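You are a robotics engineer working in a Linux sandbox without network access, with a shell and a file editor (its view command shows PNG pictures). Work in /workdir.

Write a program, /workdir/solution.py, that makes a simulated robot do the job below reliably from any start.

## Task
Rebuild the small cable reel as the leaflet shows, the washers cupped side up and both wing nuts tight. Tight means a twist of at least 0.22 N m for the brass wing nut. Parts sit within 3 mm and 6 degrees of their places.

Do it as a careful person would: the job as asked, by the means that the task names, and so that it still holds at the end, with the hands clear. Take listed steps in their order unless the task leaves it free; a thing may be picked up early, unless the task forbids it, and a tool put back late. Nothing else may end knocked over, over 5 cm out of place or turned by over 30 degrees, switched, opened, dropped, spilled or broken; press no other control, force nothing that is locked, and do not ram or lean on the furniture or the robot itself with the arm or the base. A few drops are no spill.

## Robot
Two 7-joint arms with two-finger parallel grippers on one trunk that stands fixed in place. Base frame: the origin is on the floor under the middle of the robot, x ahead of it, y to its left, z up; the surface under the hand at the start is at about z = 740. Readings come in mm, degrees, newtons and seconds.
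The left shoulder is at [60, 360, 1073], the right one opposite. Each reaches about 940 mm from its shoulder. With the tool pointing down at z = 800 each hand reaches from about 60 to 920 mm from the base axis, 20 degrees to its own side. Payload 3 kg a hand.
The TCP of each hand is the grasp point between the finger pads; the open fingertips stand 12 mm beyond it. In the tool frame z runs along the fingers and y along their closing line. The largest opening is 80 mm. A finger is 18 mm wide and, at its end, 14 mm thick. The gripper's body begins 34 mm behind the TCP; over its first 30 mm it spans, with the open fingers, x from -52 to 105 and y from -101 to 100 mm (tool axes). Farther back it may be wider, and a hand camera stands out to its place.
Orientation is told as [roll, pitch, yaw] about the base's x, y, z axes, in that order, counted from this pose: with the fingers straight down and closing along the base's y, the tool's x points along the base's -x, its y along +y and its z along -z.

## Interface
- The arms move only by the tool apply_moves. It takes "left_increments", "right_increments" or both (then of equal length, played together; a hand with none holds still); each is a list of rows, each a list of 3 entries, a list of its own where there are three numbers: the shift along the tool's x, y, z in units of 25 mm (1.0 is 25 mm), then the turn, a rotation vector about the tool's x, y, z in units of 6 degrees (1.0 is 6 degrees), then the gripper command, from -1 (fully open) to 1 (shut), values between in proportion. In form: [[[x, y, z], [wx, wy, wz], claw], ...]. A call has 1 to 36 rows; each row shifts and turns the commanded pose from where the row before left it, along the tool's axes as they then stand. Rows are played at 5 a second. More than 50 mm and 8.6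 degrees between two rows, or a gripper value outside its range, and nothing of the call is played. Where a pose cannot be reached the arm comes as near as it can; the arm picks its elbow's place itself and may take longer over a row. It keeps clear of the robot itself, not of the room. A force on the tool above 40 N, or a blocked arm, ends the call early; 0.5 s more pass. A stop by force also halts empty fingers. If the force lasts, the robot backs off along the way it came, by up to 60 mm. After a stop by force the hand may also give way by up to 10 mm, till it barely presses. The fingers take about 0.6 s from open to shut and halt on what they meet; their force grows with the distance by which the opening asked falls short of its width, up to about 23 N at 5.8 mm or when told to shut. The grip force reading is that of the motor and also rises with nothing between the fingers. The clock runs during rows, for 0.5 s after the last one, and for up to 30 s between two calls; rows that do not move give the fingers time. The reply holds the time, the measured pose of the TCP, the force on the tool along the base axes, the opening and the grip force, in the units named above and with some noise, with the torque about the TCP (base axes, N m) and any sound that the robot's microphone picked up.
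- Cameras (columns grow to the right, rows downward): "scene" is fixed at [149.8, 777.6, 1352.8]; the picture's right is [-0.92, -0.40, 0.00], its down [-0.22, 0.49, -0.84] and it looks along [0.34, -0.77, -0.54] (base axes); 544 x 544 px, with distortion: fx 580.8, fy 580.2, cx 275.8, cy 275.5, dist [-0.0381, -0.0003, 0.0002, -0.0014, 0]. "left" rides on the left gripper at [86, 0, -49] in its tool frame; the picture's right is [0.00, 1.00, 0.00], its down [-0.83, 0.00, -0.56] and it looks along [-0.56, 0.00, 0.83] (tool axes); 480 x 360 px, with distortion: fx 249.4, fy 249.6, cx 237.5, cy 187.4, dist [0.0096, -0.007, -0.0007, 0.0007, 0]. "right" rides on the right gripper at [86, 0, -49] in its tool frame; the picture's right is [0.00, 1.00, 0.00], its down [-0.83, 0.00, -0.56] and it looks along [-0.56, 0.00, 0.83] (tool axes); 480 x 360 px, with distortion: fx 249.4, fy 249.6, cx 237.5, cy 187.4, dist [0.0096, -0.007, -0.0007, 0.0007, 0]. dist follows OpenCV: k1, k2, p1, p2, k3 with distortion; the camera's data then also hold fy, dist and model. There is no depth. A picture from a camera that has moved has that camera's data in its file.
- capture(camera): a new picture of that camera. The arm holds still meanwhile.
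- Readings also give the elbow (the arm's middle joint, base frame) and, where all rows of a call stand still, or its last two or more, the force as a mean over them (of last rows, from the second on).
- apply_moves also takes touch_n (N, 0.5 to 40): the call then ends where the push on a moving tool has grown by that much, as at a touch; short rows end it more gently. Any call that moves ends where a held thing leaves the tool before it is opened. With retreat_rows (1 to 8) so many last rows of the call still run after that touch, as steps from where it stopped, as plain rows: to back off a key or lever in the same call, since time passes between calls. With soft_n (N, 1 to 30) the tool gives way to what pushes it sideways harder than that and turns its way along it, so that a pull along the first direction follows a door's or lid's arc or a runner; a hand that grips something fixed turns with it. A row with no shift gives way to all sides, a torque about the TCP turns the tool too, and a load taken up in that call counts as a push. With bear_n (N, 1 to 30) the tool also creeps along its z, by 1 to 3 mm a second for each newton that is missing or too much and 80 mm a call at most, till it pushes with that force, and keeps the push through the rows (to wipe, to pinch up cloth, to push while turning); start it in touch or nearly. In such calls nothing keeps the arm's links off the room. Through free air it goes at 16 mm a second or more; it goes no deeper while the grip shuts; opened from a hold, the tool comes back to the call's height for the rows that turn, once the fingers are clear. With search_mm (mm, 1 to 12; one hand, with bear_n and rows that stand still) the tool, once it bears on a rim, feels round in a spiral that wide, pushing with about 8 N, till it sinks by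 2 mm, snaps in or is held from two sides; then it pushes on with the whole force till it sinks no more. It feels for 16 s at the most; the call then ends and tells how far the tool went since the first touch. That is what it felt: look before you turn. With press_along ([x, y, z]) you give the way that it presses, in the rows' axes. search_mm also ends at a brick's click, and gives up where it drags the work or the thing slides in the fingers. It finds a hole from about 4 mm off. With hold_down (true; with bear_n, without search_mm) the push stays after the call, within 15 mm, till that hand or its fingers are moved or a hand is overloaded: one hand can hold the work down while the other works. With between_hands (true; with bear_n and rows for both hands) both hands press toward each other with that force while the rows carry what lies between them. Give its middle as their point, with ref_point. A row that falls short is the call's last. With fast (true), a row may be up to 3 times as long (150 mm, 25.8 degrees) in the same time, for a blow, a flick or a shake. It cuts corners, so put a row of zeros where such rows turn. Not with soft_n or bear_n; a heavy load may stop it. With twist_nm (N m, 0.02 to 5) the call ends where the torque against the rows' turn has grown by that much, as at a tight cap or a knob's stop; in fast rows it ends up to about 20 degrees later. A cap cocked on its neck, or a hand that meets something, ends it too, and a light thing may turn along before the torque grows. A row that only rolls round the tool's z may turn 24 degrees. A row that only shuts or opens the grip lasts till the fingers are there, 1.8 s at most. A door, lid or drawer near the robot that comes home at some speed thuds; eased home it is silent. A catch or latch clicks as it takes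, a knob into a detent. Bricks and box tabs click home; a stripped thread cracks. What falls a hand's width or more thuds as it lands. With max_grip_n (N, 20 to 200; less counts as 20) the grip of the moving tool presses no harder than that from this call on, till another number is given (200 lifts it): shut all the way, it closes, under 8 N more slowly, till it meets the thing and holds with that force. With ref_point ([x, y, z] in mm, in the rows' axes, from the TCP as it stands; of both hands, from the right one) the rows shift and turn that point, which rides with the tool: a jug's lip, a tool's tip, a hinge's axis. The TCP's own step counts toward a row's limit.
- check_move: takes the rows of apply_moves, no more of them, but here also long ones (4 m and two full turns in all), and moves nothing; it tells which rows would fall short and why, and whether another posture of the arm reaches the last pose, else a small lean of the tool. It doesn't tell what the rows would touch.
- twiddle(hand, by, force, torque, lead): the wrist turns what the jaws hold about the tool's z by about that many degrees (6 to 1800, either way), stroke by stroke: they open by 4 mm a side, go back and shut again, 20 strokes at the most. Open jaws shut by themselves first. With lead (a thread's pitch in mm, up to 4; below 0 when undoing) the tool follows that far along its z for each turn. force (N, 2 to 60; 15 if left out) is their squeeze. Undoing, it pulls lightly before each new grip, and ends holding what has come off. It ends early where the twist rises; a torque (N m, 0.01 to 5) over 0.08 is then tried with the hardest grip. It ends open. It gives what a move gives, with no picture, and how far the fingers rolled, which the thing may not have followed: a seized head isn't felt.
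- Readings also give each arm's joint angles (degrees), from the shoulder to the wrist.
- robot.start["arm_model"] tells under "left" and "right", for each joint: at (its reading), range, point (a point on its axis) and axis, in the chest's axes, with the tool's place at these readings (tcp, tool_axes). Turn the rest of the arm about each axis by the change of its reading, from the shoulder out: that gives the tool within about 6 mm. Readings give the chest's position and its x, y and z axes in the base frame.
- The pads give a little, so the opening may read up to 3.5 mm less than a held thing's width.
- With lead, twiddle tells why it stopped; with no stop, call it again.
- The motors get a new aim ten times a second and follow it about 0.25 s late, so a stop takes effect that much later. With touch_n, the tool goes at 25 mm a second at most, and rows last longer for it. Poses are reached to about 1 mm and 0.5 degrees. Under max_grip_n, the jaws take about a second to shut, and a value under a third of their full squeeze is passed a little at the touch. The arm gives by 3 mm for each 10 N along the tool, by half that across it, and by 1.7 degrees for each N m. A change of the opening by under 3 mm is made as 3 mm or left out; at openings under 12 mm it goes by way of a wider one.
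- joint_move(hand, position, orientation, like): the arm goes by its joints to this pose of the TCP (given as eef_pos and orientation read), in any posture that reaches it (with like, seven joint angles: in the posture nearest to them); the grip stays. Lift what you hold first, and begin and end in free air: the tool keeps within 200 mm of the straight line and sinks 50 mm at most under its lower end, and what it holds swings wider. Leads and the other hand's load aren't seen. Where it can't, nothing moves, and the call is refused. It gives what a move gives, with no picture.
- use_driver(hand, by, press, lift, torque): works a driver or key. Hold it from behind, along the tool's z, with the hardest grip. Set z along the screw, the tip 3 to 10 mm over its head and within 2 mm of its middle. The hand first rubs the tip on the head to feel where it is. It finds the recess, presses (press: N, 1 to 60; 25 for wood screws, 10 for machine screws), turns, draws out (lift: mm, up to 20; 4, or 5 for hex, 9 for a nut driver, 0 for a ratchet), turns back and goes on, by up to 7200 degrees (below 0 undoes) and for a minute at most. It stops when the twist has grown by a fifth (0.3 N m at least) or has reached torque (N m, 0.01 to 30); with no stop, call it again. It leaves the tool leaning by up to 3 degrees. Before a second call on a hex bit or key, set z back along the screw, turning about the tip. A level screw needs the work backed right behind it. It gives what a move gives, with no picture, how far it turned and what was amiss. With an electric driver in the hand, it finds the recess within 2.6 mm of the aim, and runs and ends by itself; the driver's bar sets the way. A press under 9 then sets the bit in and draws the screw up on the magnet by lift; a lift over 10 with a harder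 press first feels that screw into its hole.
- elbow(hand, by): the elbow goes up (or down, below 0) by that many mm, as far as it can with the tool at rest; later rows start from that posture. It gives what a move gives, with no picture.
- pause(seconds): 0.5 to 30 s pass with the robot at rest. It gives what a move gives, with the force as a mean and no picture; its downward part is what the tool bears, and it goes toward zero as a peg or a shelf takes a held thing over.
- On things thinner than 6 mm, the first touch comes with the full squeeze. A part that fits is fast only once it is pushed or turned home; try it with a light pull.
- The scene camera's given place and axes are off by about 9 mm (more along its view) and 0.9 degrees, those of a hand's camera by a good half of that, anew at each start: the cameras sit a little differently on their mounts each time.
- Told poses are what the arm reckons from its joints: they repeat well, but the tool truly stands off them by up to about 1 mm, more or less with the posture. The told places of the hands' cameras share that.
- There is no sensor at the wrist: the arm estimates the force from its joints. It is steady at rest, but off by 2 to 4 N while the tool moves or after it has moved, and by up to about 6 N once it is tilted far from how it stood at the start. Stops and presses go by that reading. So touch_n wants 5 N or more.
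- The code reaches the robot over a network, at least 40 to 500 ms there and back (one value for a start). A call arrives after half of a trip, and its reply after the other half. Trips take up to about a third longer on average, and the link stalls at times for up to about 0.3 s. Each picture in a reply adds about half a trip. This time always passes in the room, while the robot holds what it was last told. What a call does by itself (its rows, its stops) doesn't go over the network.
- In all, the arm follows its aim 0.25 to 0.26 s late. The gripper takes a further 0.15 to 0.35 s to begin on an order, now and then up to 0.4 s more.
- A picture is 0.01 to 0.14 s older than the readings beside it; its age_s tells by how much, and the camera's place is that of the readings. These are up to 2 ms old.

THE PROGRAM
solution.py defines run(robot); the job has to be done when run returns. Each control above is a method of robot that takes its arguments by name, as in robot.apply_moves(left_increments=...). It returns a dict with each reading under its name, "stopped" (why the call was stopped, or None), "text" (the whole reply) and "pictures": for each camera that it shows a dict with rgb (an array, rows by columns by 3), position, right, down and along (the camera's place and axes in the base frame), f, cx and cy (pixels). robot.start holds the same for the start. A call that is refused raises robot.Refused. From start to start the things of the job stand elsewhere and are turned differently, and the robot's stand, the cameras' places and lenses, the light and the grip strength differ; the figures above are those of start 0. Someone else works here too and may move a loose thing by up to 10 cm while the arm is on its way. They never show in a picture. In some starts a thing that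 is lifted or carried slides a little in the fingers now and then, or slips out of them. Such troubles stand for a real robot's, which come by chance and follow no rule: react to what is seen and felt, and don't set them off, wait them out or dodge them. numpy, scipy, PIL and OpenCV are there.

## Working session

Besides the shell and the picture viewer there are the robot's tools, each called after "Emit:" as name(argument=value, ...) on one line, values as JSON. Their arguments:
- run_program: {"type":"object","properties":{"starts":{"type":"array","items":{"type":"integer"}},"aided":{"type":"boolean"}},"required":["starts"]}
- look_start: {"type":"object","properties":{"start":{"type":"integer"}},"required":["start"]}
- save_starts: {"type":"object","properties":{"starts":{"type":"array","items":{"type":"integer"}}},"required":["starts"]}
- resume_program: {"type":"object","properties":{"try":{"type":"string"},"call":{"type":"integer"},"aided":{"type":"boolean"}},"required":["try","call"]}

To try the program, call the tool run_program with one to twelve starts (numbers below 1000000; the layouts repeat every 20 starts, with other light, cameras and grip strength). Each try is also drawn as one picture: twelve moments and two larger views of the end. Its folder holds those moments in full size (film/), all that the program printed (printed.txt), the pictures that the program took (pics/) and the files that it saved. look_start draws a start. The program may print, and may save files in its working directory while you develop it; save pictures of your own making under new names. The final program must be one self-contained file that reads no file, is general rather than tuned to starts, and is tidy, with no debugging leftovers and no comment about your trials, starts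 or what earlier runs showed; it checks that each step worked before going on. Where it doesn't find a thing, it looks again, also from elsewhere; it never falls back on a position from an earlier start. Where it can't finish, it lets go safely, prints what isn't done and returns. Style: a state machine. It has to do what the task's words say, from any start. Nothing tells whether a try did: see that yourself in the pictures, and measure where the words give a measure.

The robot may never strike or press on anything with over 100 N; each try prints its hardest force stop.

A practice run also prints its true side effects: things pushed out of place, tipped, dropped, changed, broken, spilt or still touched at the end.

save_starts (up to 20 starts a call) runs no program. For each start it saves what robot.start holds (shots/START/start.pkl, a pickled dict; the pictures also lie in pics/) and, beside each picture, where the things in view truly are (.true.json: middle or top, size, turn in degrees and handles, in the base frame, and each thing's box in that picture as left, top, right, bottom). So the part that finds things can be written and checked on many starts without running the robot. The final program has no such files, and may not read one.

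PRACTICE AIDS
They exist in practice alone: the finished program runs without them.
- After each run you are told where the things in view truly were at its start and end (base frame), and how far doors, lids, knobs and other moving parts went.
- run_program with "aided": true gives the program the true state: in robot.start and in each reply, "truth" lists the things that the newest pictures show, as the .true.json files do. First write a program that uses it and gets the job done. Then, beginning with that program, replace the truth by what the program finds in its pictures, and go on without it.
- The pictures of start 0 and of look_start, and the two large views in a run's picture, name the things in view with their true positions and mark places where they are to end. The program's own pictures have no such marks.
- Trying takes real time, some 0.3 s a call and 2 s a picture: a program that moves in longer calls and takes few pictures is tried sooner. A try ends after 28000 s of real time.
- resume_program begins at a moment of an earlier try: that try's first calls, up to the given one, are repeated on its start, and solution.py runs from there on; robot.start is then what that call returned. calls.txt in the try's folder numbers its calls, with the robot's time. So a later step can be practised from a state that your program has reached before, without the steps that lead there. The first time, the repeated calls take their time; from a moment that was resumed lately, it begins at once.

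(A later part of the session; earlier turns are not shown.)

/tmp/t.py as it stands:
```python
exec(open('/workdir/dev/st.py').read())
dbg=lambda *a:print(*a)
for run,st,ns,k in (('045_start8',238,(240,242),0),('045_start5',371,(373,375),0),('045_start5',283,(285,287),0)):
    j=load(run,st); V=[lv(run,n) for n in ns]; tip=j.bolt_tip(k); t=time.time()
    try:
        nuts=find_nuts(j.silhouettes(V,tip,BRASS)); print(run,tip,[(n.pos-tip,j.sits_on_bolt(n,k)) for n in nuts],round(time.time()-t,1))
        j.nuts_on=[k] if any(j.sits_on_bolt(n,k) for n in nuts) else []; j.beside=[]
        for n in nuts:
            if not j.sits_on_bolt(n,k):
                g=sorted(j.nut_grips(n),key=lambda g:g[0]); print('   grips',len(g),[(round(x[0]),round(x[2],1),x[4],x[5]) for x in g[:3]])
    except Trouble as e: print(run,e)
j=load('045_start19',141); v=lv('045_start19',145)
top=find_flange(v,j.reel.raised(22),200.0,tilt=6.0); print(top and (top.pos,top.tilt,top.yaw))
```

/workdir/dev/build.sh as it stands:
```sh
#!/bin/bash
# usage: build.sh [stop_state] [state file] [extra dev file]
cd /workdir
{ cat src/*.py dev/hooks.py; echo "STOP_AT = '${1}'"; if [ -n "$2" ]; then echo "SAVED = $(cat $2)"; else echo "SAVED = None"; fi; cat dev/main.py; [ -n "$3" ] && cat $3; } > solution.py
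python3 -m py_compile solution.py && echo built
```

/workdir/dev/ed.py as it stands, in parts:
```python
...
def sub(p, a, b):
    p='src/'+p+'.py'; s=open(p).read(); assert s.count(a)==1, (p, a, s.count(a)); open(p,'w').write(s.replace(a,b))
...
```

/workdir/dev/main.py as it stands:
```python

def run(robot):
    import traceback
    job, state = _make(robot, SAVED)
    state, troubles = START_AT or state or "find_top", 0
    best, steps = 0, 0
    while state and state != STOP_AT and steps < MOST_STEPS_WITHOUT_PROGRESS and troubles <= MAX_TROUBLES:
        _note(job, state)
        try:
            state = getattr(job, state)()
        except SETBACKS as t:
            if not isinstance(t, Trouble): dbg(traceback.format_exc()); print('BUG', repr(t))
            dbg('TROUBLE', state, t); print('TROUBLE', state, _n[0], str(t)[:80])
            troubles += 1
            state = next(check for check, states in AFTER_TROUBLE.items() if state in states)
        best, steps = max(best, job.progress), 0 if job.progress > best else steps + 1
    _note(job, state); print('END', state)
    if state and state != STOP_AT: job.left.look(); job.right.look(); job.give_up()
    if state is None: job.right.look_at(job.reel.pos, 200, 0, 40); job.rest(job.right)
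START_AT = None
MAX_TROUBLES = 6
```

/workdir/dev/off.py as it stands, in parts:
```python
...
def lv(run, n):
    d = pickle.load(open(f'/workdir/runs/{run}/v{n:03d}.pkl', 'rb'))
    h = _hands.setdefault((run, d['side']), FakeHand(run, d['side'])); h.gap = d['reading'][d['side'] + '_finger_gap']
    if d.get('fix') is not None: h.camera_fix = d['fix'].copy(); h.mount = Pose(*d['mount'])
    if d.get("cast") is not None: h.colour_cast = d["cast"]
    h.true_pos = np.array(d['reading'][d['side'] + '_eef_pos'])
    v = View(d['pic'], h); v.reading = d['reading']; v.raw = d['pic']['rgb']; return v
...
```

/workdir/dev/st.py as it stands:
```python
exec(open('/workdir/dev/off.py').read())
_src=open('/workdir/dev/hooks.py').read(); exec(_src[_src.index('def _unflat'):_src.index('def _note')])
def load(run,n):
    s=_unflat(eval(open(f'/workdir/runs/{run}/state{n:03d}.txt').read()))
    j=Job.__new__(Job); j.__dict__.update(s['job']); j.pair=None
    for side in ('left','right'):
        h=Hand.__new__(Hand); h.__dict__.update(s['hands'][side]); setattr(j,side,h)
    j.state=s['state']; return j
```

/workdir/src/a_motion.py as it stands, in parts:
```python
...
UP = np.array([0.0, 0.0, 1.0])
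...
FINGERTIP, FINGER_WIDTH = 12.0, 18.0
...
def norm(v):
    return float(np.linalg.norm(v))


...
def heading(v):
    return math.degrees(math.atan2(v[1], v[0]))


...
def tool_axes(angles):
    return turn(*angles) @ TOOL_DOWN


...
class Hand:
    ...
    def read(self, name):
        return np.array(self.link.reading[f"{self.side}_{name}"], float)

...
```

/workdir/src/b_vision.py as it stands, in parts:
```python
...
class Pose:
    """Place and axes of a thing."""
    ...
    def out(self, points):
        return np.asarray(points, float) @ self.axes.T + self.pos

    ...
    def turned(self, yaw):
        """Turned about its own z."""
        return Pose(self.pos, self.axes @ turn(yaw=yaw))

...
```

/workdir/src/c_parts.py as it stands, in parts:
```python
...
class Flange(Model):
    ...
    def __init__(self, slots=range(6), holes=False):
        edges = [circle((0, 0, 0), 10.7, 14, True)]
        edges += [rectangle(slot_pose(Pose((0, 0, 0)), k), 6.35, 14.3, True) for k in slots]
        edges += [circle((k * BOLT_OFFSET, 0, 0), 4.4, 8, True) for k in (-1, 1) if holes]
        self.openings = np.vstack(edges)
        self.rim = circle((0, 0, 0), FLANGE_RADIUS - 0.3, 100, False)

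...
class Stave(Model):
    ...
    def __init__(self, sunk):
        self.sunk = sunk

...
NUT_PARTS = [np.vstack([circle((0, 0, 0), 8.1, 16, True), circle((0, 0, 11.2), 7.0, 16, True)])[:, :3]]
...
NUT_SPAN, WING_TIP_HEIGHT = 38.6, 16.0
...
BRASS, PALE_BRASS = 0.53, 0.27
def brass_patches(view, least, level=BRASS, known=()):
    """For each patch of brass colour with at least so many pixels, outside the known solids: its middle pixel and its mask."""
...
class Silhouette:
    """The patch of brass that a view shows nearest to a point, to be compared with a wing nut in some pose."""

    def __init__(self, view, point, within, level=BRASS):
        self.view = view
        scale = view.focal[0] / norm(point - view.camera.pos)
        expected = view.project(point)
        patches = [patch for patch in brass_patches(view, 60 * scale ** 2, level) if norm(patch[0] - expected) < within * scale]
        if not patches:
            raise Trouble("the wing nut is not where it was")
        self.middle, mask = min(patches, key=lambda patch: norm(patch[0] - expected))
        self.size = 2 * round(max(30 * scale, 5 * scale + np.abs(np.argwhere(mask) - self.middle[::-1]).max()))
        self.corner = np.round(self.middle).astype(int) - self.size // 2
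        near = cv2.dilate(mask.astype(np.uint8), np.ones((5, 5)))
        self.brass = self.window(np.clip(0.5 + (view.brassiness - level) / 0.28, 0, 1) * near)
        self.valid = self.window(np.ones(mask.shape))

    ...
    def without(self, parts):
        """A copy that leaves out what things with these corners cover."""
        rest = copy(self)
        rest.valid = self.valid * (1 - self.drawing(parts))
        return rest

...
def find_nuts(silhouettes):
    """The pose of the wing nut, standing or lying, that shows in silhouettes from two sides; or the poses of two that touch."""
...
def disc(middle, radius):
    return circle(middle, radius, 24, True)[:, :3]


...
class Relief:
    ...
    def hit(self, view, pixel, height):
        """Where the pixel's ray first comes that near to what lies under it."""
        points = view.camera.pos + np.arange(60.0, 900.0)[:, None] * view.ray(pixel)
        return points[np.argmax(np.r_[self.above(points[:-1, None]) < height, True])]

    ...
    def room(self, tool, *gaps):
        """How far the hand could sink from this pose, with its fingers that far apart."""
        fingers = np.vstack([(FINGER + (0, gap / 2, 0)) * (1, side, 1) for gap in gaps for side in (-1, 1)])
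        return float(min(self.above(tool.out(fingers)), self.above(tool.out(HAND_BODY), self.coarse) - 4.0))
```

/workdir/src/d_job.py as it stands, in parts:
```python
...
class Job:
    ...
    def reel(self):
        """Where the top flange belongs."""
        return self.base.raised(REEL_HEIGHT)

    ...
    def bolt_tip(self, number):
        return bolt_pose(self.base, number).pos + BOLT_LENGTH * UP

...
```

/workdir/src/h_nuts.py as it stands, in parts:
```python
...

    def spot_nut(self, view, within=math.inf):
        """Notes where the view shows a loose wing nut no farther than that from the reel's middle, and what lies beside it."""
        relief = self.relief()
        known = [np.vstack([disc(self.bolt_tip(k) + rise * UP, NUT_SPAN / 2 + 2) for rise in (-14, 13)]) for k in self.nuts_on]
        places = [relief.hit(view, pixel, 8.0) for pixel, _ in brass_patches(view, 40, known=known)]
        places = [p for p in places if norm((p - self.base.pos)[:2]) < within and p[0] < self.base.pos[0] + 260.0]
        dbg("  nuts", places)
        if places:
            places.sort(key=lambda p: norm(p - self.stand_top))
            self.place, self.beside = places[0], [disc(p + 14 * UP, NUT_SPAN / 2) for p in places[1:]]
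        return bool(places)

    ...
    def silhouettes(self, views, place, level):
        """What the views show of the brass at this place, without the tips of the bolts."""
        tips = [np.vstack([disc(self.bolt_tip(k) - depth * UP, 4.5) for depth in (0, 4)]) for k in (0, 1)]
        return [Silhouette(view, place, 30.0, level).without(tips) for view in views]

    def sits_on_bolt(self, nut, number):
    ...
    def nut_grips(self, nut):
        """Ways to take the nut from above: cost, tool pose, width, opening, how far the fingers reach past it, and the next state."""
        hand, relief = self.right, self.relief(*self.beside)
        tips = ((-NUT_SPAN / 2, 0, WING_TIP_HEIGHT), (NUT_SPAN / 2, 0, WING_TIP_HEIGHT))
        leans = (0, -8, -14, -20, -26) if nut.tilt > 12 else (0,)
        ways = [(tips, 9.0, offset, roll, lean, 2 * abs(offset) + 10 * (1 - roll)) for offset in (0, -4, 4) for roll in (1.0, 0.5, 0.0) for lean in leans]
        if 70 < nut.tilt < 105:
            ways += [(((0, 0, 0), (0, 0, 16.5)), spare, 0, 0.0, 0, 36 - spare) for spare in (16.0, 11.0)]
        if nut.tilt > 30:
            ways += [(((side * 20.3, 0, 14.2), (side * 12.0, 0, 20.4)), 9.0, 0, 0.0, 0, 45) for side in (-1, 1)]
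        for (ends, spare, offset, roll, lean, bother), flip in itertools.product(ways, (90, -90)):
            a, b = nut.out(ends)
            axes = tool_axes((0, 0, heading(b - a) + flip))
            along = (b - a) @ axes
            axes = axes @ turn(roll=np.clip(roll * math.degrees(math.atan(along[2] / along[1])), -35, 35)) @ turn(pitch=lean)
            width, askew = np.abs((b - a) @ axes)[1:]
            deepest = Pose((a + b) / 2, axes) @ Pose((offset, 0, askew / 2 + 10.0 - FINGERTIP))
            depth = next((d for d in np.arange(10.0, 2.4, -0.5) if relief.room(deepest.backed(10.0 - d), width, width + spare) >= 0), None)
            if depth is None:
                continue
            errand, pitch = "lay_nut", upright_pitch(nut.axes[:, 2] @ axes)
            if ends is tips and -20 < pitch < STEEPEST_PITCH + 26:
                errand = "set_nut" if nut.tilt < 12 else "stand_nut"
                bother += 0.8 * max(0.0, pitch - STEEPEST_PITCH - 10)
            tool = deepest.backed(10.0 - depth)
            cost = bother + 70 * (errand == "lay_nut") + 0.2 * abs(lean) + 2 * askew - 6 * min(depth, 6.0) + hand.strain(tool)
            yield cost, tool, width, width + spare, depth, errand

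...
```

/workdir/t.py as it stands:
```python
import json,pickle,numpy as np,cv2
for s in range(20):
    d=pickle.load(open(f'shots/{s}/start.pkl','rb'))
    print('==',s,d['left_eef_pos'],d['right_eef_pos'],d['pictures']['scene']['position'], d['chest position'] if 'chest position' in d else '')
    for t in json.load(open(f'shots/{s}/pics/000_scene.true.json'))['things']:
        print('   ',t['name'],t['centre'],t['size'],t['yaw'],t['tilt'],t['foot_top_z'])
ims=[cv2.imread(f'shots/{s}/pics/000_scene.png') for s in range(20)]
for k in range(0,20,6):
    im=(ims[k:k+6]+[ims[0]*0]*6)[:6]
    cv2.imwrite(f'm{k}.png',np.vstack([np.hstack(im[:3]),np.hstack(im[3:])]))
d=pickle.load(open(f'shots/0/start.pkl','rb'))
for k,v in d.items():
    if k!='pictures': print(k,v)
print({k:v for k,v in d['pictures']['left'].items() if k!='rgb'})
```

View /workdir/m.png

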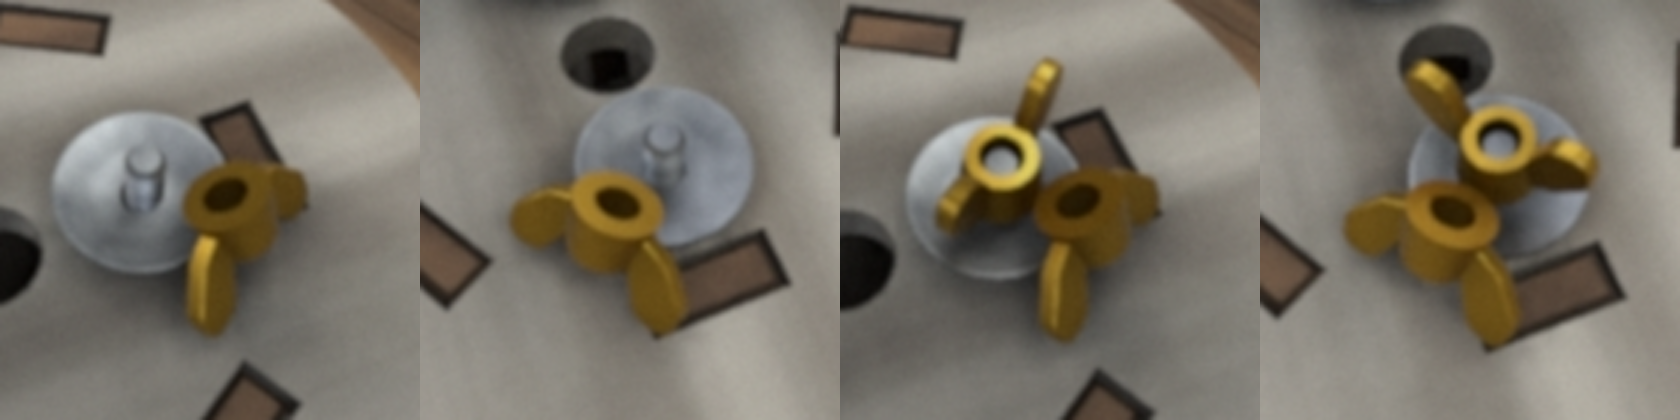

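```bash
cd /workdir; cat > /tmp/t2.py <<'E'
exec(open('/workdir/dev/st.py').read())
dbg=lambda *a:print(*a)
run='045_start5'
j=load(run,283); V=[lv(run,n) for n in (285,287)]; tip=j.bolt_tip(0)
nut=find_nuts(j.silhouettes(V,tip,BRASS))[0]
j.nuts_on=[]; j.beside=[]
print(nut.pos,nut.out(((-NUT_SPAN / 2, 0, WING_TIP_HEIGHT), (NUT_SPAN / 2, 0, WING_TIP_HEIGHT))), nut.out(np.vstack(NUT_PARTS))[:,2].min(), j.reel.pos)
relief=j.relief()
a,b=nut.out(((-NUT_SPAN / 2, 0, WING_TIP_HEIGHT), (NUT_SPAN / 2, 0, WING_TIP_HEIGHT)))
for flip in (90,-90):
  for off in (0,-4,4):
    axes = tool_axes((0, 0, heading(b - a) + flip))
    t=Pose((a+b)/2,axes)@Pose((off,0,-FINGERTIP))
    print(flip,off,relief.room(t,38.6,47.6))
pickle.dump((nut.pos,nut.axes),open('/tmp/nut5.pkl','wb'))
E
python3 /tmp/t2.py
```

```text
  nut found [(array([464.49, -62.46, 857.67]), 157, 10)] 0.08063193
[464.27 -58.48 866.85] [[445.61 -68.03 853.09]
 [483.64 -61.66 851.25]] 846.537336795441 [429.49 -27.92 848.76]
90 0 3.4119843478661096
90 -4 3.4119843478661096
90 4 3.4119843478661096
-90 0 3.4119843478661096
-90 -4 3.4119843478661096
-90 4 3.4119843478661096
```

```bash
cd /workdir; cat dev/ed.py; python3 - <<'E'
exec(open('/workdir/dev/ed.py').read())
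sub('src/h_nuts.py','np.arange(10.0, 2.4, -0.5)','np.arange(10.0, 1.9, -0.5)')
sub('src/h_nuts.py','''    def spot_nut(self, view, within=math.inf):
        """Notes where the view shows a loose wing nut no farther than that from the reel's middle, and what lies beside it."""
        relief = self.relief()
        known = [np.vstack([disc(self.bolt_tip(k) + rise * UP, NUT_SPAN / 2 + 2) for rise in (-14, 13)]) for k in self.nuts_on]
        places = [relief.hit(view, pixel, 8.0) for pixel, _ in brass_patches(view, 40, known=known)]
''','''    def round_nuts(self, numbers):
        """Solids that take in the nuts on these bolts, however they are turned."""
        return [np.vstack([disc(self.bolt_tip(k) + rise * UP, radius) for rise, radius in ((-15, 11.0), (-4, 21.0), (12, 21.0))]) for k in numbers]

    def spot_nut(self, view, within=math.inf):
        """Notes where the view shows a loose wing nut no farther than that from the reel's middle, and what lies beside it."""
        relief = self.relief()
        places = [relief.hit(view, pixel, 8.0) for pixel, _ in brass_patches(view, 40, known=self.round_nuts(self.nuts_on))]
''')
sub('src/h_nuts.py','''        """What the views show of the brass at this place, without the tips of the bolts."""
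        tips = [np.vstack([disc(self.bolt_tip(k) - depth * UP, 4.5) for depth in (0, 4)]) for k in (0, 1)]
        return [Silhouette(view, place, 30.0, level).without(tips) for view in views]
''','''        """What the views show of the brass at this place, without the tips of the bolts and the nuts that sit elsewhere."""
        tips = [np.vstack([disc(self.bolt_tip(k) - depth * UP, 4.5) for depth in (0, 4)]) for k in (0, 1)]
        others = self.round_nuts(k for k in self.nuts_on if norm(self.bolt_tip(k) - place) > 10.0)
        return [Silhouette(view, place, 30.0, level, others).without(tips + others) for view in views]
''')
sub('src/c_parts.py','def __init__(self, view, point, within, level=BRASS):','def __init__(self, view, point, within, level=BRASS, known=()):')
sub('src/c_parts.py','brass_patches(view, 60 * scale ** 2, level) if','brass_patches(view, 60 * scale ** 2, level, known) if')
E
python3 /tmp/t.py
```

```text
import os; os.chdir('/workdir')
def sub(p, a, b):
    p='src/'+p+'.py'; s=open(p).read(); assert s.count(a)==1, (p, a, s.count(a)); open(p,'w').write(s.replace(a,b))
def span(p, a, b, new):
    p='src/'+p+'.py'; s=open(p).read(); i=s.index(a); j=s.index(b,i) if b else len(s); open(p,'w').write(s[:i]+new+s[j:])
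  nut found [(array([486.83,  38.93, 868.63]), 37, 14)] 0.13396297
045_start8 [484.47  45.49 865.68] [(array([-1.08, -1.61, -5.03]), False)] 0.3
   grips 94 [(-36, np.float64(38.6), np.float64(10.0), 'stand_nut'), (-34, np.float64(38.6), np.float64(10.0), 'stand_nut'), (-33, np.float64(38.6), np.float64(10.0), 'stand_nut')]
  nut found [(array([458.18, -45.84, 865.65]), 34, -19), (array([465.1 , -64.3 , 857.23]), 153, 9)] 0.21095875
045_start5 the brass thing does not look like a wing nut
  nut found [(array([464.49, -62.46, 857.67]), 157, 10)] 0.08063193
045_start5 [460.43 -42.02 865.76] [(array([  3.84, -16.47,   1.09]), False)] 0.3
   grips 0 []
(array([598.5 , -11.44, 870.83]), 12.429688500360768, -11.607990245047326)Traceback (most recent call last):
  File "<stdin>", line 2, in <module>
  File "<string>", line 3, in sub
FileNotFoundError: [Errno 2] No such file or directory: 'src/src/h_nuts.py.py'
```

```bash
cd /workdir; python3 - <<'E'
exec(open('/workdir/dev/ed.py').read())
sub('h_nuts','np.arange(10.0, 2.4, -0.5)','np.arange(10.0, 1.9, -0.5)')
sub('h_nuts','''    def spot_nut(self, view, within=math.inf):
        """Notes where the view shows a loose wing nut no farther than that from the reel's middle, and what lies beside it."""
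        relief = self.relief()
        known = [np.vstack([disc(self.bolt_tip(k) + rise * UP, NUT_SPAN / 2 + 2) for rise in (-14, 13)]) for k in self.nuts_on]
        places = [relief.hit(view, pixel, 8.0) for pixel, _ in brass_patches(view, 40, known=known)]
''','''    def round_nuts(self, numbers):
        """Solids that take in the nuts on these bolts, however they are turned."""
        return [np.vstack([disc(self.bolt_tip(k) + rise * UP, radius) for rise, radius in ((-15, 11.0), (-4, 21.0), (12, 21.0))]) for k in numbers]

    def spot_nut(self, view, within=math.inf):
        """Notes where the view shows a loose wing nut no farther than that from the reel's middle, and what lies beside it."""
        relief = self.relief()
        places = [relief.hit(view, pixel, 8.0) for pixel, _ in brass_patches(view, 40, known=self.round_nuts(self.nuts_on))]
''')
sub('h_nuts','''        """What the views show of the brass at this place, without the tips of the bolts."""
        tips = [np.vstack([disc(self.bolt_tip(k) - depth * UP, 4.5) for depth in (0, 4)]) for k in (0, 1)]
        return [Silhouette(view, place, 30.0, level).without(tips) for view in views]
''','''        """What the views show of the brass at this place, without the tips of the bolts and the nuts that sit elsewhere."""
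        tips = [np.vstack([disc(self.bolt_tip(k) - depth * UP, 4.5) for depth in (0, 4)]) for k in (0, 1)]
        others = self.round_nuts(k for k in self.nuts_on if norm(self.bolt_tip(k) - place) > 10.0)
        return [Silhouette(view, place, 30.0, level, others).without(tips + others) for view in views]
''')
sub('c_parts','def __init__(self, view, point, within, level=BRASS):','def __init__(self, view, point, within, level=BRASS, known=()):')
sub('c_parts','brass_patches(view, 60 * scale ** 2, level) if','brass_patches(view, 60 * scale ** 2, level, known) if')
E
cat > /tmp/t2.py <<'E'
exec(open('/workdir/dev/st.py').read())
dbg=lambda *a:print(*a)
run='045_start5'
for st,ns,on in ((283,(285,287),[]),(371,(373,375),[0])):
    j=load(run,st); V=[lv(run,n) for n in ns]; tip=j.bolt_tip(0); j.nuts_on=on; j.beside=[]
    try:
        print(j.spot_nut(V[0],100), j.place)
        n=find_nuts(j.silhouettes(V,j.place,BRASS))[0]
        g=sorted(j.nut_grips(n),key=lambda g:g[0]); print('   grips',len(g),[(round(x[0]),round(x[2],1),x[4],x[5]) for x in g[:3]])
    except Trouble as e: print(e)
E
python3 /tmp/t2.py
```

```text
  nuts [array([464.38, -60.94, 856.  ])]
True [464.38 -60.94 856.  ]
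  nut found [(array([464.49, -62.46, 857.67]), 157, 10)] 0.08063193
   grips 12 [(65, np.float64(38.6), np.float64(2.0), 'lay_nut'), (72, np.float64(38.6), np.float64(2.0), 'lay_nut'), (73, np.float64(38.6), np.float64(2.0), 'lay_nut')]
  nuts [array([463.62, -65.76, 856.05])]
True [463.62 -65.76 856.05]
  nut found [(array([465.45, -64.08, 857.28]), 151, 9)] 0.08219969
   grips 0 []
```

```bash
cd /workdir; dev/build.sh "" runs/045_start5/state283.txt; cat dev/lg.sh
```

```text
built
#!/bin/bash
# usage: lg.sh run [width] -> notes only
grep -vE "^   #|head pan|changed by as much|approached as far as the arm can: row 1$" /workdir/runs/$1/log.txt | cut -c1-${2:-170}
```

Emit:
resume_program(try="045_start5", call=283, aided=true)

```text
start 5: the program ran to its end; ended at 1424 s after 580 calls; force stops 0; side effects: none; picture: runs/046_start5/film.png
truly, at the start (base frame, mm): bolted reel flange middle [429.0, -28.0, 803.0], turned -24.0 degrees; reel stave middle [415.0, 357.0, 801.0], turned -7.0 degrees; reel stave middle [407.0, 289.0, 801.0], turned -7.0 degrees; reel stave middle [399.0, 221.0, 801.0], turned -7.0 degrees; reel stave middle [534.0, 343.0, 801.0], turned -7.0 degrees; reel stave middle [526.0, 275.0, 801.0], turned -7.0 degrees; reel stave middle [519.0, 208.0, 801.0], turned -7.0 degrees; loose reel flange middle [481.0, -335.0, 790.0], turned -104.0 degrees; cupped washer middle [348.0, -218.0, 761.0], turned -104.0 degrees; cupped washer middle [336.0, -269.0, 761.0], turned -104.0 degrees; brass wing nut middle [369.0, -395.0, 757.0], turned -129.0 degrees; brass wing nut middle [360.0, -326.0, 757.0], turned -180.0 degrees; leaflet middle [745.0, -95.0, 873.0], turned -93.0 degrees; stave board middle [467.0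, 282.0, 750.0], turned -97.0 degrees; flange board middle [438.0, -324.0, 762.0], turned -104.0 degrees
truly, at the end (base frame, mm): bolted reel flange middle [436.0, -26.0, 803.0], turned -36.0 degrees; reel stave middle [383.0, -50.0, 797.0], turned 23.0 degrees; reel stave middle [443.0, 32.0, 797.0], turned -96.0 degrees; reel stave middle [483.0, -61.0, 797.0], turned 144.0 degrees; reel stave middle [430.0, -83.0, 797.0], turned -96.0 degrees; reel stave middle [390.0, 8.0, 797.0], turned -37.0 degrees; reel stave middle [490.0, -3.0, 797.0], turned -156.0 degrees; loose reel flange middle [436.0, -26.0, 843.0], turned -37.0 degrees; cupped washer middle [408.0, -7.0, 851.0], turned -130.0 degrees; cupped washer middle [463.0, -46.0, 851.0], turned -119.0 degrees; brass wing nut middle [464.0, -46.0, 861.0], turned -46.0 degrees; brass wing nut middle [409.0, -6.0, 861.0], turned -80.0 degrees; flange board middle [443.0, -326.0, 762.0], turned -104.0 degrees; stave board middle [467.0, 282.0, 750.0], turned -97.0 degrees; leaflet middle [745.0, -95.0, 873.0], turned -93.0 degrees
The reel is rebuilt and both wing nuts are tight.
END None
```

```bash
cd /workdir; dev/lg.sh 046_start5 150 | grep -v "twist\|swing\|stroke" | head -70; dev/build.sh "" runs/045_start19/state141.txt
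```

```text
STATE run_down after call 283
   NEW 285 bolted reel flange [429. -28. 803.] -24.0 0
   NEW 285 reel stave [381. -62. 797.] 36.0 0
   NEW 285 reel stave [423.  30. 797.] -84.0 0
   NEW 285 reel stave [482. -52. 797.] 156.0 0
   NEW 285 reel stave [434. -85. 797.] -84.0 0
   NEW 285 reel stave [376.  -4. 797.] -25.0 0
   NEW 285 reel stave [476.   6. 797.] -144.0 0
   NEW 285 brass wing nut [ 358. -326.  757.] -179.0 90
   NEW 285 stave board [467. 282. 750.] -97.0 0
   NEW 285 leaflet [745. -95. 873.] -93.0 0
   NEW 285 flange board [ 437. -324.  762.] -104.0 0
  reel seen [-0.1   0.37 -0.19] -0.06 0.97
  nut on bolt [  1.14  -5.92 -13.67] 1.22 106.96 -48.49 0.98589945
STATE take_nut after call 287
  nut found [(array([464.46, -62.51, 857.45]), 157, 10)] 0.08204345
  nut grip 72.45 [464.57 -64.89 860.92] 0.0 38.55 2.0 lay_nut
  nut seen [-0.73  3.49 -2.2 ] 0.06585577
  down [ 0.21 -0.27  0.38]
  gap 37.8
STATE lay_nut after call 298
  held nut [-7.97 -0.44 -4.04] [0.47 0.02 0.88] [-0.01 -1.    0.03] 0.062012073
  put 21.25 [ 511.08 -342.97  796.37] [ 1.71 29.96 70.46] 426.27 -2.03
  check every row is in reach
  down [ 0.92 -0.23  0.4 ]
STATE take_nut after call 306
   NEW 308 brass wing nut [ 511. -345.  791.] -21.0 124
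  nut found [(array([ 511.31, -345.3 ,  790.46]), 124, -20)] 0.020133987
  nut grip 46.47 [ 509.8  -350.03  795.08] 3.01 38.6 4.0 lay_nut
  nut seen [-0.09  0.52  0.03] 0.013519964
  down [-0.89  0.61  0.02]
  gap 37.8
STATE lay_nut after call 316
  held nut [-15.13  -0.08  -0.35] [0.84 0.   0.54] [ 0.03 -1.   -0.04] 0.03087969
  put 1.62 [ 452.48 -328.94  799.35] [ 0.07 30.   80.02] 353.97 0.41
  check every row is in reach
  down [ 0.22  0.14 -0.15]
STATE take_nut after call 324
   NEW 326 brass wing nut [ 455. -327.  791.] -10.0 90
   NEW 326 flange board [ 444. -325.  762.] -104.0 0
  nut found [(array([ 455.24, -326.72,  791.26]), 90, -11)] 0.022385294
  nut grip 12.93 [ 452.78 -334.51  795.54] 28.56 37.72 3.5 stand_nut
  nut seen [ 1.11  1.76 -1.73] 0.24981607
  down [ 0.72  0.31 -0.64]
  gap 37.4
STATE stand_nut after call 334
  held nut [-18.82  -0.28  14.84] [ 0.88  0.01 -0.47] [-0.08 -0.98 -0.17] 0.5003192
  put 0.0 [ 475.12 -318.57  803.31] [ -0.    56.   113.39] 341.29 0.18
  check every row is in reach
  down [-0.72  0.37 -0.11]
STATE take_nut after call 342
   NEW 344 brass wing nut [ 475. -319.  794.] 33.0 0
  nut found [(array([ 475.02, -319.32,  793.97]), 1, 33)] 0.0289386
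  nut grip -34.55 [ 475.17 -319.26  801.97] 1.12 38.6 10.0 set_nut
  nut seen [-0.34  1.29 -1.39] 0.03877272
  down [0.23 0.12 1.43]
  gap 37.6
STATE set_nut after call 352
  held nut [-0.4  -0.49 20.58] [ 0.01  0.03 -1.  ] [0.01 1.   0.03] 0.06913212
  held nut [-0.52 -0.6  20.79] [ 0.02  0.04 -1.  ] [0.01 1.   0.04] 0.077639095
  reel seen [-0.17 -0.3   0.56] 0.04 0.99
  off [0.2  0.29 7.37]
  off [ 1.5  -0.21  7.57]
  off [ 0.2   0.69 -0.23]
  nut off [ 0.21  0.72 -9.23]
STATE run_down after call 367
  reel seen [ 0.31 -0.22 -0.42] -0.21 0.97
  nut on bolt [-0.2   0.08 -6.97] 1.01 12.11 36.84 0.07286338
  reel located (array([-1.68, -1.58,  0.31]), -0.43538274878520156)
  reel seen [-0.03 -0.04 -0.29] 0.04 0.97
built
```

Emit:
resume_program(try="045_start19", call=141, aided=true)

```text
start 19: the program ran to its end; ended at 1542 s after 797 calls; force stops 0; side effects: none; picture: runs/047_start19/film.png
truly, at the start (base frame, mm): bolted reel flange middle [598.0, -18.0, 803.0], turned -18.0 degrees; reel stave middle [552.0, 354.0, 801.0], turned -1.0 degrees; reel stave middle [550.0, 286.0, 801.0], turned -1.0 degrees; reel stave middle [549.0, 218.0, 801.0], turned -1.0 degrees; reel stave middle [672.0, 351.0, 801.0], turned -1.0 degrees; reel stave middle [670.0, 283.0, 801.0], turned -1.0 degrees; reel stave middle [669.0, 215.0, 801.0], turned -1.0 degrees; loose reel flange middle [635.0, -360.0, 790.0], turned -110.0 degrees; cupped washer middle [514.0, -230.0, 761.0], turned -110.0 degrees; cupped washer middle [497.0, -279.0, 761.0], turned -110.0 degrees; brass wing nut middle [467.0, -403.0, 757.0], turned -49.0 degrees; brass wing nut middle [507.0, -424.0, 757.0], turned 99.0 degrees; stave board middle [610.0, 285.0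, 750.0], turned -91.0 degrees; flange board middle [592.0, -344.0, 762.0], turned -110.0 degrees; leaflet middle [886.0, -46.0, 873.0], turned -90.0 degrees
truly, at the end (base frame, mm): bolted reel flange middle [596.0, -34.0, 803.0], turned -14.0 degrees; reel stave middle [556.0, -75.0, 797.0], turned 46.0 degrees; reel stave middle [580.0, 22.0, 797.0], turned -74.0 degrees; reel stave middle [653.0, -48.0, 797.0], turned 166.0 degrees; reel stave middle [612.0, -90.0, 797.0], turned -74.0 degrees; reel stave middle [540.0, -20.0, 797.0], turned -14.0 degrees; reel stave middle [637.0, 8.0, 797.0], turned -134.0 degrees; loose reel flange middle [596.0, -33.0, 843.0], turned 166.0 degrees; cupped washer middle [563.0, -26.0, 851.0], turned -129.0 degrees; cupped washer middle [629.0, -42.0, 851.0], turned -126.0 degrees; brass wing nut middle [564.0, -26.0, 861.0], turned -28.0 degrees; brass wing nut middle [629.0, -43.0, 861.0], turned -94.0 degrees; flange board middle [592.0, -344.0, 762.0], turned -110.0 degrees; stave board middle [610.0, 285.0, 750.0], turned -91.0 degrees
The reel is rebuilt and both wing nuts are tight.
END None
```

```bash
cd /workdir; dev/lg.sh 047_start19 150 | grep -v "twist\|swing\|stroke\|NEW" | head -40; grep -c . runs/047_start19/log.txt; dev/lg.sh 047_start19 150 | grep "STATE\|TROUBLE" | awk '{printf "%s:%s ", $2, $5}'; cat src/f_top.py
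```

```text
STATE check_top after call 141
  top located [ 0.46  6.69 22.06] -11.61
STATE take_top after call 146
  top seen [ 0.15 -1.54  1.15] [-0.09 -0.19 -0.09] 0.82
  top seen [-0.23 -0.26 -0.61] [-0.12  0.04  0.25] 0.93
  squeeze 2.38
STATE check_top after call 156
  top located [  33.26 -335.45  -53.97] -40.26
STATE check_staves after call 169
  reel located (array([ -0.45, -26.55,   0.57]), 9.12440696280035)
  reel located (array([ 0.07, -0.11,  0.53]), -0.07409567142281048)
  filled [0, 1, 2, 3, 4, 5]
STATE take_top after call 176
  top plan 50.28 True [115.73529682397078, -64.26470317602917] [15.999999999999972, 8.0] 31.86
  top seen [-0.54 -1.31  1.53] [ 0.    0.   -0.17] 0.97
  top seen [-0.02 -0.12 -0.05] [ 0.    0.   -0.08] 0.94
  squeeze 3.93
STATE set_top after call 185
  squeeze 4.12
  base seen [(array([-0.18, -0.03, -0.04]), -0.33, 0.93), (array([-0.72,  1.04, -1.54]), 0.69, 0.77)]
  lag [-0.13  0.21  0.46] 4.05 3.91
  lag [-0.03 -0.24 -1.04] [array([-8.6,  1.3,  1.3]), array([ 9.9, -0.8, -2.6])]
  top seen [-0.71  0.22  0.35] [-0.09 -0.11 -0.1 ] 0.89
  top seen [-0.85  1.22 -1.15] [0.04 0.19 0.01] 0.9
STATE find_washer after call 199
  board [ 592.17 -345.11  749.  ] -19.49 0.63
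  washers [array([ 514.16, -228.83,  760.3 ]), array([ 496.75, -278.  ,  760.35])]
STATE take_washer after call 201
  washer grip 0.0 0.0 -124.37
  washer seen [ 496.54 -278.1   762.36] 0.96 1.0
  washer grip 0.0 0.0 -124.37
STATE set_washer after call 208
  held seen [ 0.27 -0.13 -0.26] [ 0.86 -1.41  0.  ] 0.78
  hollow [0.33, 0.46, 0.21, 0.18, 0.44, 0.42, 0.05, 0.07, 0.07, 0.06, 0.1]
  held seen [-0.21 -0.29  0.21] [ 0.26  0.3  -0.  ] 0.91
  reel seen [-0.28  1.91 -1.03] 0.06 0.97
  off [ 0.29 -0.11 10.28]
  off [ 0.99  0.29 10.88]
  off [-0.21  0.99 11.08]
  off [-0.31  0.59 10.78]
1350
check_top:141 take_top:146 check_top:156 check_staves:169 take_top:176 set_top:185 find_washer:199 take_washer:201 set_washer:208 find_washer:233 take_washer:235 set_washer:242 find_nut:251 take_nut:253 lay_nut:263 take_nut:271 lay_nut:281 take_nut:289 lay_nut:299 take_nut:307 lay_nut:317 take_nut:325 stand_nut:335 take_nut:343 set_nut:353 run_down:360 find_nut:574 take_nut:576 lay_nut:586 take_nut:594 lay_nut:604 take_nut:612 stand_nut:622 take_nut:630 set_nut:640 run_down:647 tighten:851 finish:924 None:935 
    # ------------------------------------------------------------ top flange

    def plan_top(self, start, ends):
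        """The best way to carry the flange to one of these poses: its cost, the hands' poses on the flange, and that pose."""
        sink = 8.0 if start.pos[2] > LOOSE_FACE - 15.0 else -2.0

        def cost(hand, grip, end):
            tools = [start @ grip, end @ grip]
            lifted = [tool.raised(TOP_TRAVEL - flange.pos[2]) for tool, flange in zip(tools, (start, end))]
            outline = tools[0].out([(105, 25, -40), (105, -25, -40), (35, 100, -40), (35, -100, -40), (35, 60, -40), (35, -60, -40)])
            crowding = max(0.0, 92.0 - np.linalg.norm(outline[:, :2] - self.base.pos[:2], axis=1).min())
            swing = hand.angles_for(tools[1])[2] - hand.angles_for(tools[0])[2]
            wound = abs(swing - wrap(end.yaw - start.yaw)) > 90
            return hand.strain(*tools, *lifted) + 6.0 * crowding + 1000.0 * wound

        def choices(hand, middle, end):
            for direction in range(0, 360, 6):
                if all(abs(wrap(flange.yaw + direction - middle)) <= 80 for flange in (start, end)):
                    grips = [(rim_grip(direction, lean, sink), bother) for lean, bother in RIM_LEANS.items()]
                    yield from ((cost(hand, grip, end) + bother, direction, grip) for grip, bother in grips)

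        def nearness(grips, flange):
            wrists = [flange.out(grip.backed(WRIST_BEHIND).pos)[:2] for grip in grips]
            return min(off_segment(wrists[0], SHOULDER["right"][:2], wrists[1]), off_segment(wrists[1], SHOULDER["left"][:2], wrists[0]))

        plans = []
        for end in ends:
            for left, right in itertools.product(choices(self.left, 90, end), choices(self.right, -90, end)):
                askew, grips = abs(wrap(left[1] - right[1] - 180)), (left[2], right[2])
                if askew <= 18:
                    near = min(nearness(grips, flange) for flange in (start, end))
                    plans.append((left[0] + right[0] + 2.0 * askew + 1.5 * max(0.0, 230.0 - near), grips, end))
        return min(plans, key=lambda plan: plan[0], default=(math.inf, None, None))

    @property
    def top_is_over_reel(self):
        return norm(self.top.pos[:2] - self.base.pos[:2]) < FLANGE_RADIUS

    def plan_carry(self):
        """The hands' poses on the flange and where to take it.

        That is onto the reel or, if that is too awkward, round on its stand first. From a wrong place on the reel it goes back to its stand.
        """
        if self.top_is_over_reel:
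            ends = [Pose(at_height(self.stand, LOOSE_FACE), yaw=self.top.yaw + swing) for swing in (-60, -30, 0, 30, 60)]
            return self.plan_top(Pose(self.top.pos, yaw=self.top.yaw), ends)[1:]
        seats = (self.reel, self.reel.turned(180))
        cost, grips, end = self.plan_top(self.top, seats)
        for swing in (-50, -25, 25, 50) if cost > 90.0 else ():
            first = self.plan_top(self.top, [self.top.turned(swing)])
            worst = max(first[0], self.plan_top(self.top.turned(swing), seats)[0]) + 40.0
            if worst < cost:
                cost, grips, end = worst, *first[1:]
        dbg("  top plan", cost, end in seats, [heading((self.top @ g).pos - self.top.pos) for g in grips], [180 - g.tilt for g in grips], wrap(end.yaw - self.top.yaw))
        return grips, end

    def sight_top(self, view, guess, freedom):
        top, share = fit(Flange(holes=True), [view], guess, freedom, (8, 5, 3, 2, 1.5))
        dbg("  top seen", top.pos - guess.pos, rotvec_of(top.axes @ guess.axes.T), round(share, 2))
        if share < 0.5:
            raise Trouble("the top flange is not where it should be")
        return top

    def take_top(self):
        hands = (self.left, self.right)
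        grips, end = self.plan_carry()
        pair = Pair(hands, grips, Pose(at_height(self.top.pos, TOP_TRAVEL + 20), yaw=self.top.yaw), 12.0, 180 * round(wrap(end.yaw - self.reel.yaw) / 180))
        for hand, tool in reversed(list(zip(hands, pair.tools(pair.aim, pair.spread)))):
            hand.set_gap(80)
            hand.travel(tool, tool.pos[2] + 30)
        seen = [self.sight_top(hand.look(), self.top, (6, 6, 4, 3, 3, 4) if self.top_is_over_reel else (6, 6, 1, 0, 0, 4)) for hand in hands]
        pair.grips = [grip.raised(top.axes[2, :2] @ grip.pos[:2]) for grip, top in zip(grips, seen)]
        self.top, self.pair = between(*seen), pair
        pair.go(self.top.at(pair.aim.pos[2]), self.top.raised(25), step=25)
        pair.go(pair.led(self.top), step=5, touch_n=8)
        pair.go(pair.led(self.top), spread=1.0, step=4)
        pair.go(pair.led(self.top), spread=-5.0, step=2)
        pair.go(pair.aim.raised(15), step=5)
        dbg("  squeeze", pair.squeeze)
        if pair.squeeze < 2.0:
            raise Trouble("the flange is not between the hands")
        if norm(end.pos - self.reel.pos) < 1.0:
            return "set_top"
        self.top = end
        return "check_top"

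    def set_top(self):
        pair = self.pair

        def seat(rise):
            return self.reel.raised(rise).turned(pair.half_turn)

        tips = BOLT_LENGTH - STAVE_BODY
        pair.go(pair.aim.at(TOP_TRAVEL), seat(0).at(TOP_TRAVEL), seat(tips + 8))
        dbg("  squeeze", pair.squeeze)
        if pair.squeeze < 2.0:
            raise Trouble("the flange has left the hands")
        hidden = [block(pair.flange, (-100, -100, -13), (100, 100, 1))]
        sightings = [fit(Drum(), [hand.look()], self.base, (6, 6, 2, 0, 0, 4), (8, 5, 3, 2, 1.5), hidden) for hand in pair.hands]
        dbg("  base seen", [(base.pos - self.base.pos, round(base.yaw - self.base.yaw, 2), round(share, 2)) for base, share in sightings])
        if min(share for _, share in sightings) < 0.4:
            raise Trouble("the reel is not where it was")
        self.base = between(*[base for base, _ in sightings]).at(self.base.pos[2])
        for rise in (tips + 4, tips + 3):
            pair.go(pair.led(seat(rise)), step=4)
        squeeze = pair.squeeze
        pair.carry(pair.led(seat(tips - 7)), step=2)
        dbg("  lag", pair.flange.pos - seat(tips - 7).pos, squeeze, pair.squeeze)
        if pair.flange.pos[2] > seat(tips - 4.5).pos[2] or pair.squeeze < squeeze - 1.5:
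            pair.go(pair.aim.raised(15), step=4)
            raise Trouble("the flange does not go over the bolts")
        pair.carry(pair.led(seat(14)), step=4)
        pair.carry(pair.led(seat(-2)), step=2)
        dbg("  lag", pair.flange.pos - seat(0).pos, [hand.read("ft_force") for hand in pair.hands])
        self.draw_reel_nearer()
        self.let_go_of_top()
        seen = [self.sight_top(hand.look(), seat(0), (3, 3, 3, 2, 2, 2)) for hand in pair.hands]
        if np.mean([top.pos[2] for top in seen]) > self.reel.pos[2] + 2.0:
            raise Trouble("the flange is not down on the staves")
        self.top_on = True
        self.rest(self.left)
        return "find_washer"

    def draw_reel_nearer(self):
        """Slides the reel a little toward the right arm, if that would not get round its bolts."""
        beyond = norm((self.base.pos - SHOULDER["right"])[:2]) + BOLT_OFFSET - SCREWING_REACH
        if beyond > 0:
            before = self.pair.flange.pos
            self.pair.carry(self.pair.aim.shifted(-min(beyond, MOST_SLIDE) * toward(self.right.bearing(before))), step=4)
            self.base = self.base.shifted(at_height(self.pair.flange.pos - before, 0))

    def let_go_of_top(self):
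        pair, self.pair = self.pair, None
        pair.carry(pair.aim.raised(2), spread=12, step=3)
        pair.go(pair.aim.at(TOP_TRAVEL + 30), step=20)

    def put_top_back(self):
        pair = self.pair
        if pair and pair.squeeze > 1.2:
            pair.go(pair.aim.at(TOP_TRAVEL), self.top.at(TOP_TRAVEL), self.top.raised(12))
            pair.carry(pair.led(self.top.raised(-2)), step=2)
        if pair:
            self.let_go_of_top()

    def check_top(self):
        self.put_top_back()
        for hand in (self.left, self.right):
            self.rest(hand)
        view = self.right.look_at(self.reel.pos, 280, self.right.bearing(self.reel.pos), 15)
        top = find_flange(view, self.reel.raised(5), 200.0) or find_flange(view, self.reel.raised(22), 200.0, tilt=6.0)
        if top is None:
            top, view = self.locate_top()
            view = self.right.look_at(top.pos, 240, self.right.bearing(top.pos), 15)
            top = fit(Flange(), [view], top, (6, 6, 6, 0, 0, 4))[0]
        self.top = along_holes([view], top)
        dbg("  top located", self.top.pos - self.reel.pos, self.top.yaw)
        if not self.top_is_over_reel:
            self.rest(self.right)
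            return "check_staves"
        if self.top.pos[2] > self.reel.pos[2] + 2.0:
            self.rest(self.right)
            return "take_top"
        self.top_on = True
        return "find_washer"
```

```bash
cd /workdir; dev/lg.sh 047_start19 150 | awk '/STATE find_nut after call 251/{p=1} /STATE run_down after call 360/{p=0} p' | grep -v "check every\|down \[" ; dev/lg.sh 047_start19 150 | awk '/STATE run_down after call 360/{p=1} /STATE find_nut after call 574/{p=0} p' | grep  "stroke\|nut on"
```

```text
STATE find_nut after call 251
  board [ 591.92 -344.67  749.  ] -19.48 0.79
  nuts [array([ 465.25, -401.75,  756.93]), array([ 506.5 , -422.42,  756.34])]
STATE take_nut after call 253
  nut found [(array([ 506.45, -421.58,  755.56]), 88, 99)] 0.02881829
  nut grip 61.51 [ 504.72 -421.87  761.18] 0.0 16.49 6.0 lay_nut
  nut seen [-0.03  0.81 -0.34] 0.023099458
  gap 15.0
STATE lay_nut after call 263
   NEW 264 brass wing nut [ 508. -421.  781.] 104.0 90
  put 0.03 [ 661.93 -375.06  799.95] [  0.84   0.   -40.  ] 516.58 3.53
STATE take_nut after call 271
   NEW 273 brass wing nut [ 657. -375.  792.] -34.0 90
  nut found [(array([ 656.95, -374.46,  790.42]), 90, -34)] 0.020287976
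  nut grip 55.83 [ 657.94 -373.01  796.36] 0.0 16.5 6.0 lay_nut
  nut seen [ 0.06  0.29 -0.15] 0.019186592
  gap 14.8
STATE lay_nut after call 281
  put 0.03 [ 619.7  -331.98  799.17] [  1.77   0.   -50.  ] 472.42 2.3
STATE take_nut after call 289
   NEW 291 brass wing nut [ 621. -337.  792.] -56.0 90
  nut found [(array([ 621.18, -337.45,  790.65]), 91, -55)] 0.020256802
  nut grip 56.0 [ 622.62 -336.46  796.06] 0.0 16.5 6.5 lay_nut
  nut seen [-0.37  0.33 -1.16] 0.02852905
  gap 14.8
STATE lay_nut after call 299
  put 0.0 [ 660.21 -374.21  798.34] [ -0.02   0.   140.  ] 516.78 2.33
STATE take_nut after call 307
  nut found [(array([ 659.13, -372.75,  790.26]), 90, -35)] 0.019549573
  nut grip 55.84 [ 660.13 -371.31  796.21] 0.0 16.5 6.0 lay_nut
  nut seen [-0.01 -0.06 -0.22] 0.021156238
  gap 15.2
STATE lay_nut after call 317
  put 0.03 [ 619.83 -333.08  798.72] [  0.64   0.   -50.  ] 475.53 2.4
STATE take_nut after call 325
  nut found [(array([ 617.76, -332.27,  790.41]), 91, -51)] 0.018359432
  nut grip -28.14 [ 612.1  -335.9   792.05] 30.87 38.6 10.0 stand_nut
  nut seen [ 0.68  0.83 -1.13] 0.12030844
  gap 37.8
STATE stand_nut after call 335
  held nut [-16.48   1.26  12.2 ] [ 0.89 -0.06 -0.45] [-0.04 -1.    0.05] 0.5538811
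  put 0.0 [ 629.71 -344.66  802.79] [  0.    56.   110.03] 475.68 0.34
STATE take_nut after call 343
   NEW 345 brass wing nut [ 629. -342.  794.] 19.0 0
  nut found [(array([ 628.49, -342.32,  793.09]), 1, -160)] 0.041587956
  nut grip -34.74 [ 628.58 -342.34  801.09] 0.56 38.6 10.0 set_nut
  nut seen [-0.39  0.73 -0.91] 0.04396769
  gap 37.7
STATE set_nut after call 353
  held nut [-1.43  0.26 18.9 ] [ 0.01  0.   -1.  ] [-0.  1.  0.] 0.06606221
  held nut [-1.43  0.2  18.7 ] [ 0.01  0.   -1.  ] [-0.01  1.    0.  ] 0.073833294
  reel seen [ 0.12 -0.1  -0.03] -0.09 0.95
  off [ 0.53 -0.16  0.33]
  nut off [ 0.53 -0.06 -8.66]
  nut on bolt [ 0.44 -1.02 -7.51] 0.47 1.2 9.31 0.054064773
  stroke 0 7.89 [631.4 -47.8 875.2] [ 0.9 -1.9  1.3] 0.31 14.8 30.7
  stroke 1 7.27 [630.6 -48.  874.4] [ 0.6 -0.2 -2.7] 0.2 14.7 31.3
  stroke 2 6.64 [631.3 -47.6 874.3] [ 1.6 -2.4 -2.4] 0.16 14.7 31.1
  stroke 3 6.02 [630.7 -48.1 872.5] [1.1 1.1 0.5] 0.35 14.7 31.0
  stroke 4 5.39 [631.1 -48.3 872.7] [ 0.8 -1.5  1.3] 0.26 14.7 31.4
  stroke 5 4.77 [631.2 -48.  871.8] [ 1.1 -2.5 -2. ] 0.34 14.7 31.3
  stroke 6 4.14 [631.1 -48.2 871.8] [ 0.5 -1.1 -1.7] 0.3 14.7 30.8
  stroke 7 3.52 [631.  -48.5 870.6] [-0.6  0.6 -0.1] 0.0 14.6 30.9
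  stroke 8 2.89 [630.9 -48.8 869.9] [ 1.1  1.  -1.6] 0.25 14.6 30.6
  stroke 9 2.27 [631.3 -48.4 869.7] [ 0.7 -2.5  0.5] 0.34 14.6 30.2
  stroke 10 1.64 [629.5 -48.2 867.8] [ 3.7 -0.6  1.8] 0.35 14.0 30.8
  stroke 11 1.01 [629.6 -49.  867.4] [2.3 3.  1.4] 0.27 13.9 30.5
  stroke 12 0.69 [630.2 -47.2 867.2] [1.7 3.2 0.7] 0.26 13.9 30.9
  stroke 13 0.54 [629.2 -47.9 867.1] [ 3.1  2.4 -0.2] 0.26 14.0 30.7
  stroke 14 0.35 [629.5 -47.4 867. ] [ 1.7 -0.9 -1.6] 0.37 14.0 30.8
  stroke 15 0.3 [628.9 -47.5 866.7] [ 4.1  1.9 -2.4] 0.41 14.5 31.4
  nut on bolt [  0.11  -0.81 -15.53] 0.31 128.22 -42.33 0.049191244
```

```bash
cd /workdir; for r in runs/04[3-6]_*; do echo -n "$(basename $r): "; grep "^STATE" $r/log.txt | awk '{print $2}' | grep "lay_nut\|stand_nut\|set_nut" | sed 's/lay_nut/L/;s/stand_nut/S/;s/set_nut/| /' | tr -d '\n'; echo; done
```

```text
043_start16: 
044_start10: LS| LS| 
044_start14: LS| | 
044_start16: LS| LS| L| 
044_start3: LS| | 
044_start8: LS| LS| 
044_start9: LS| LS| 
045_start1: LS| LS| 
045_start10: LS| LLS| 
045_start11: LS| LS| 
045_start16: LS| LS| 
045_start17: LS| LS| 
045_start19: 
045_start2: LS| 
045_start5: LS| LS| 
045_start7: LS| LS| 
045_start8: LS| 
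046_start5: LLS| LLS| 
```

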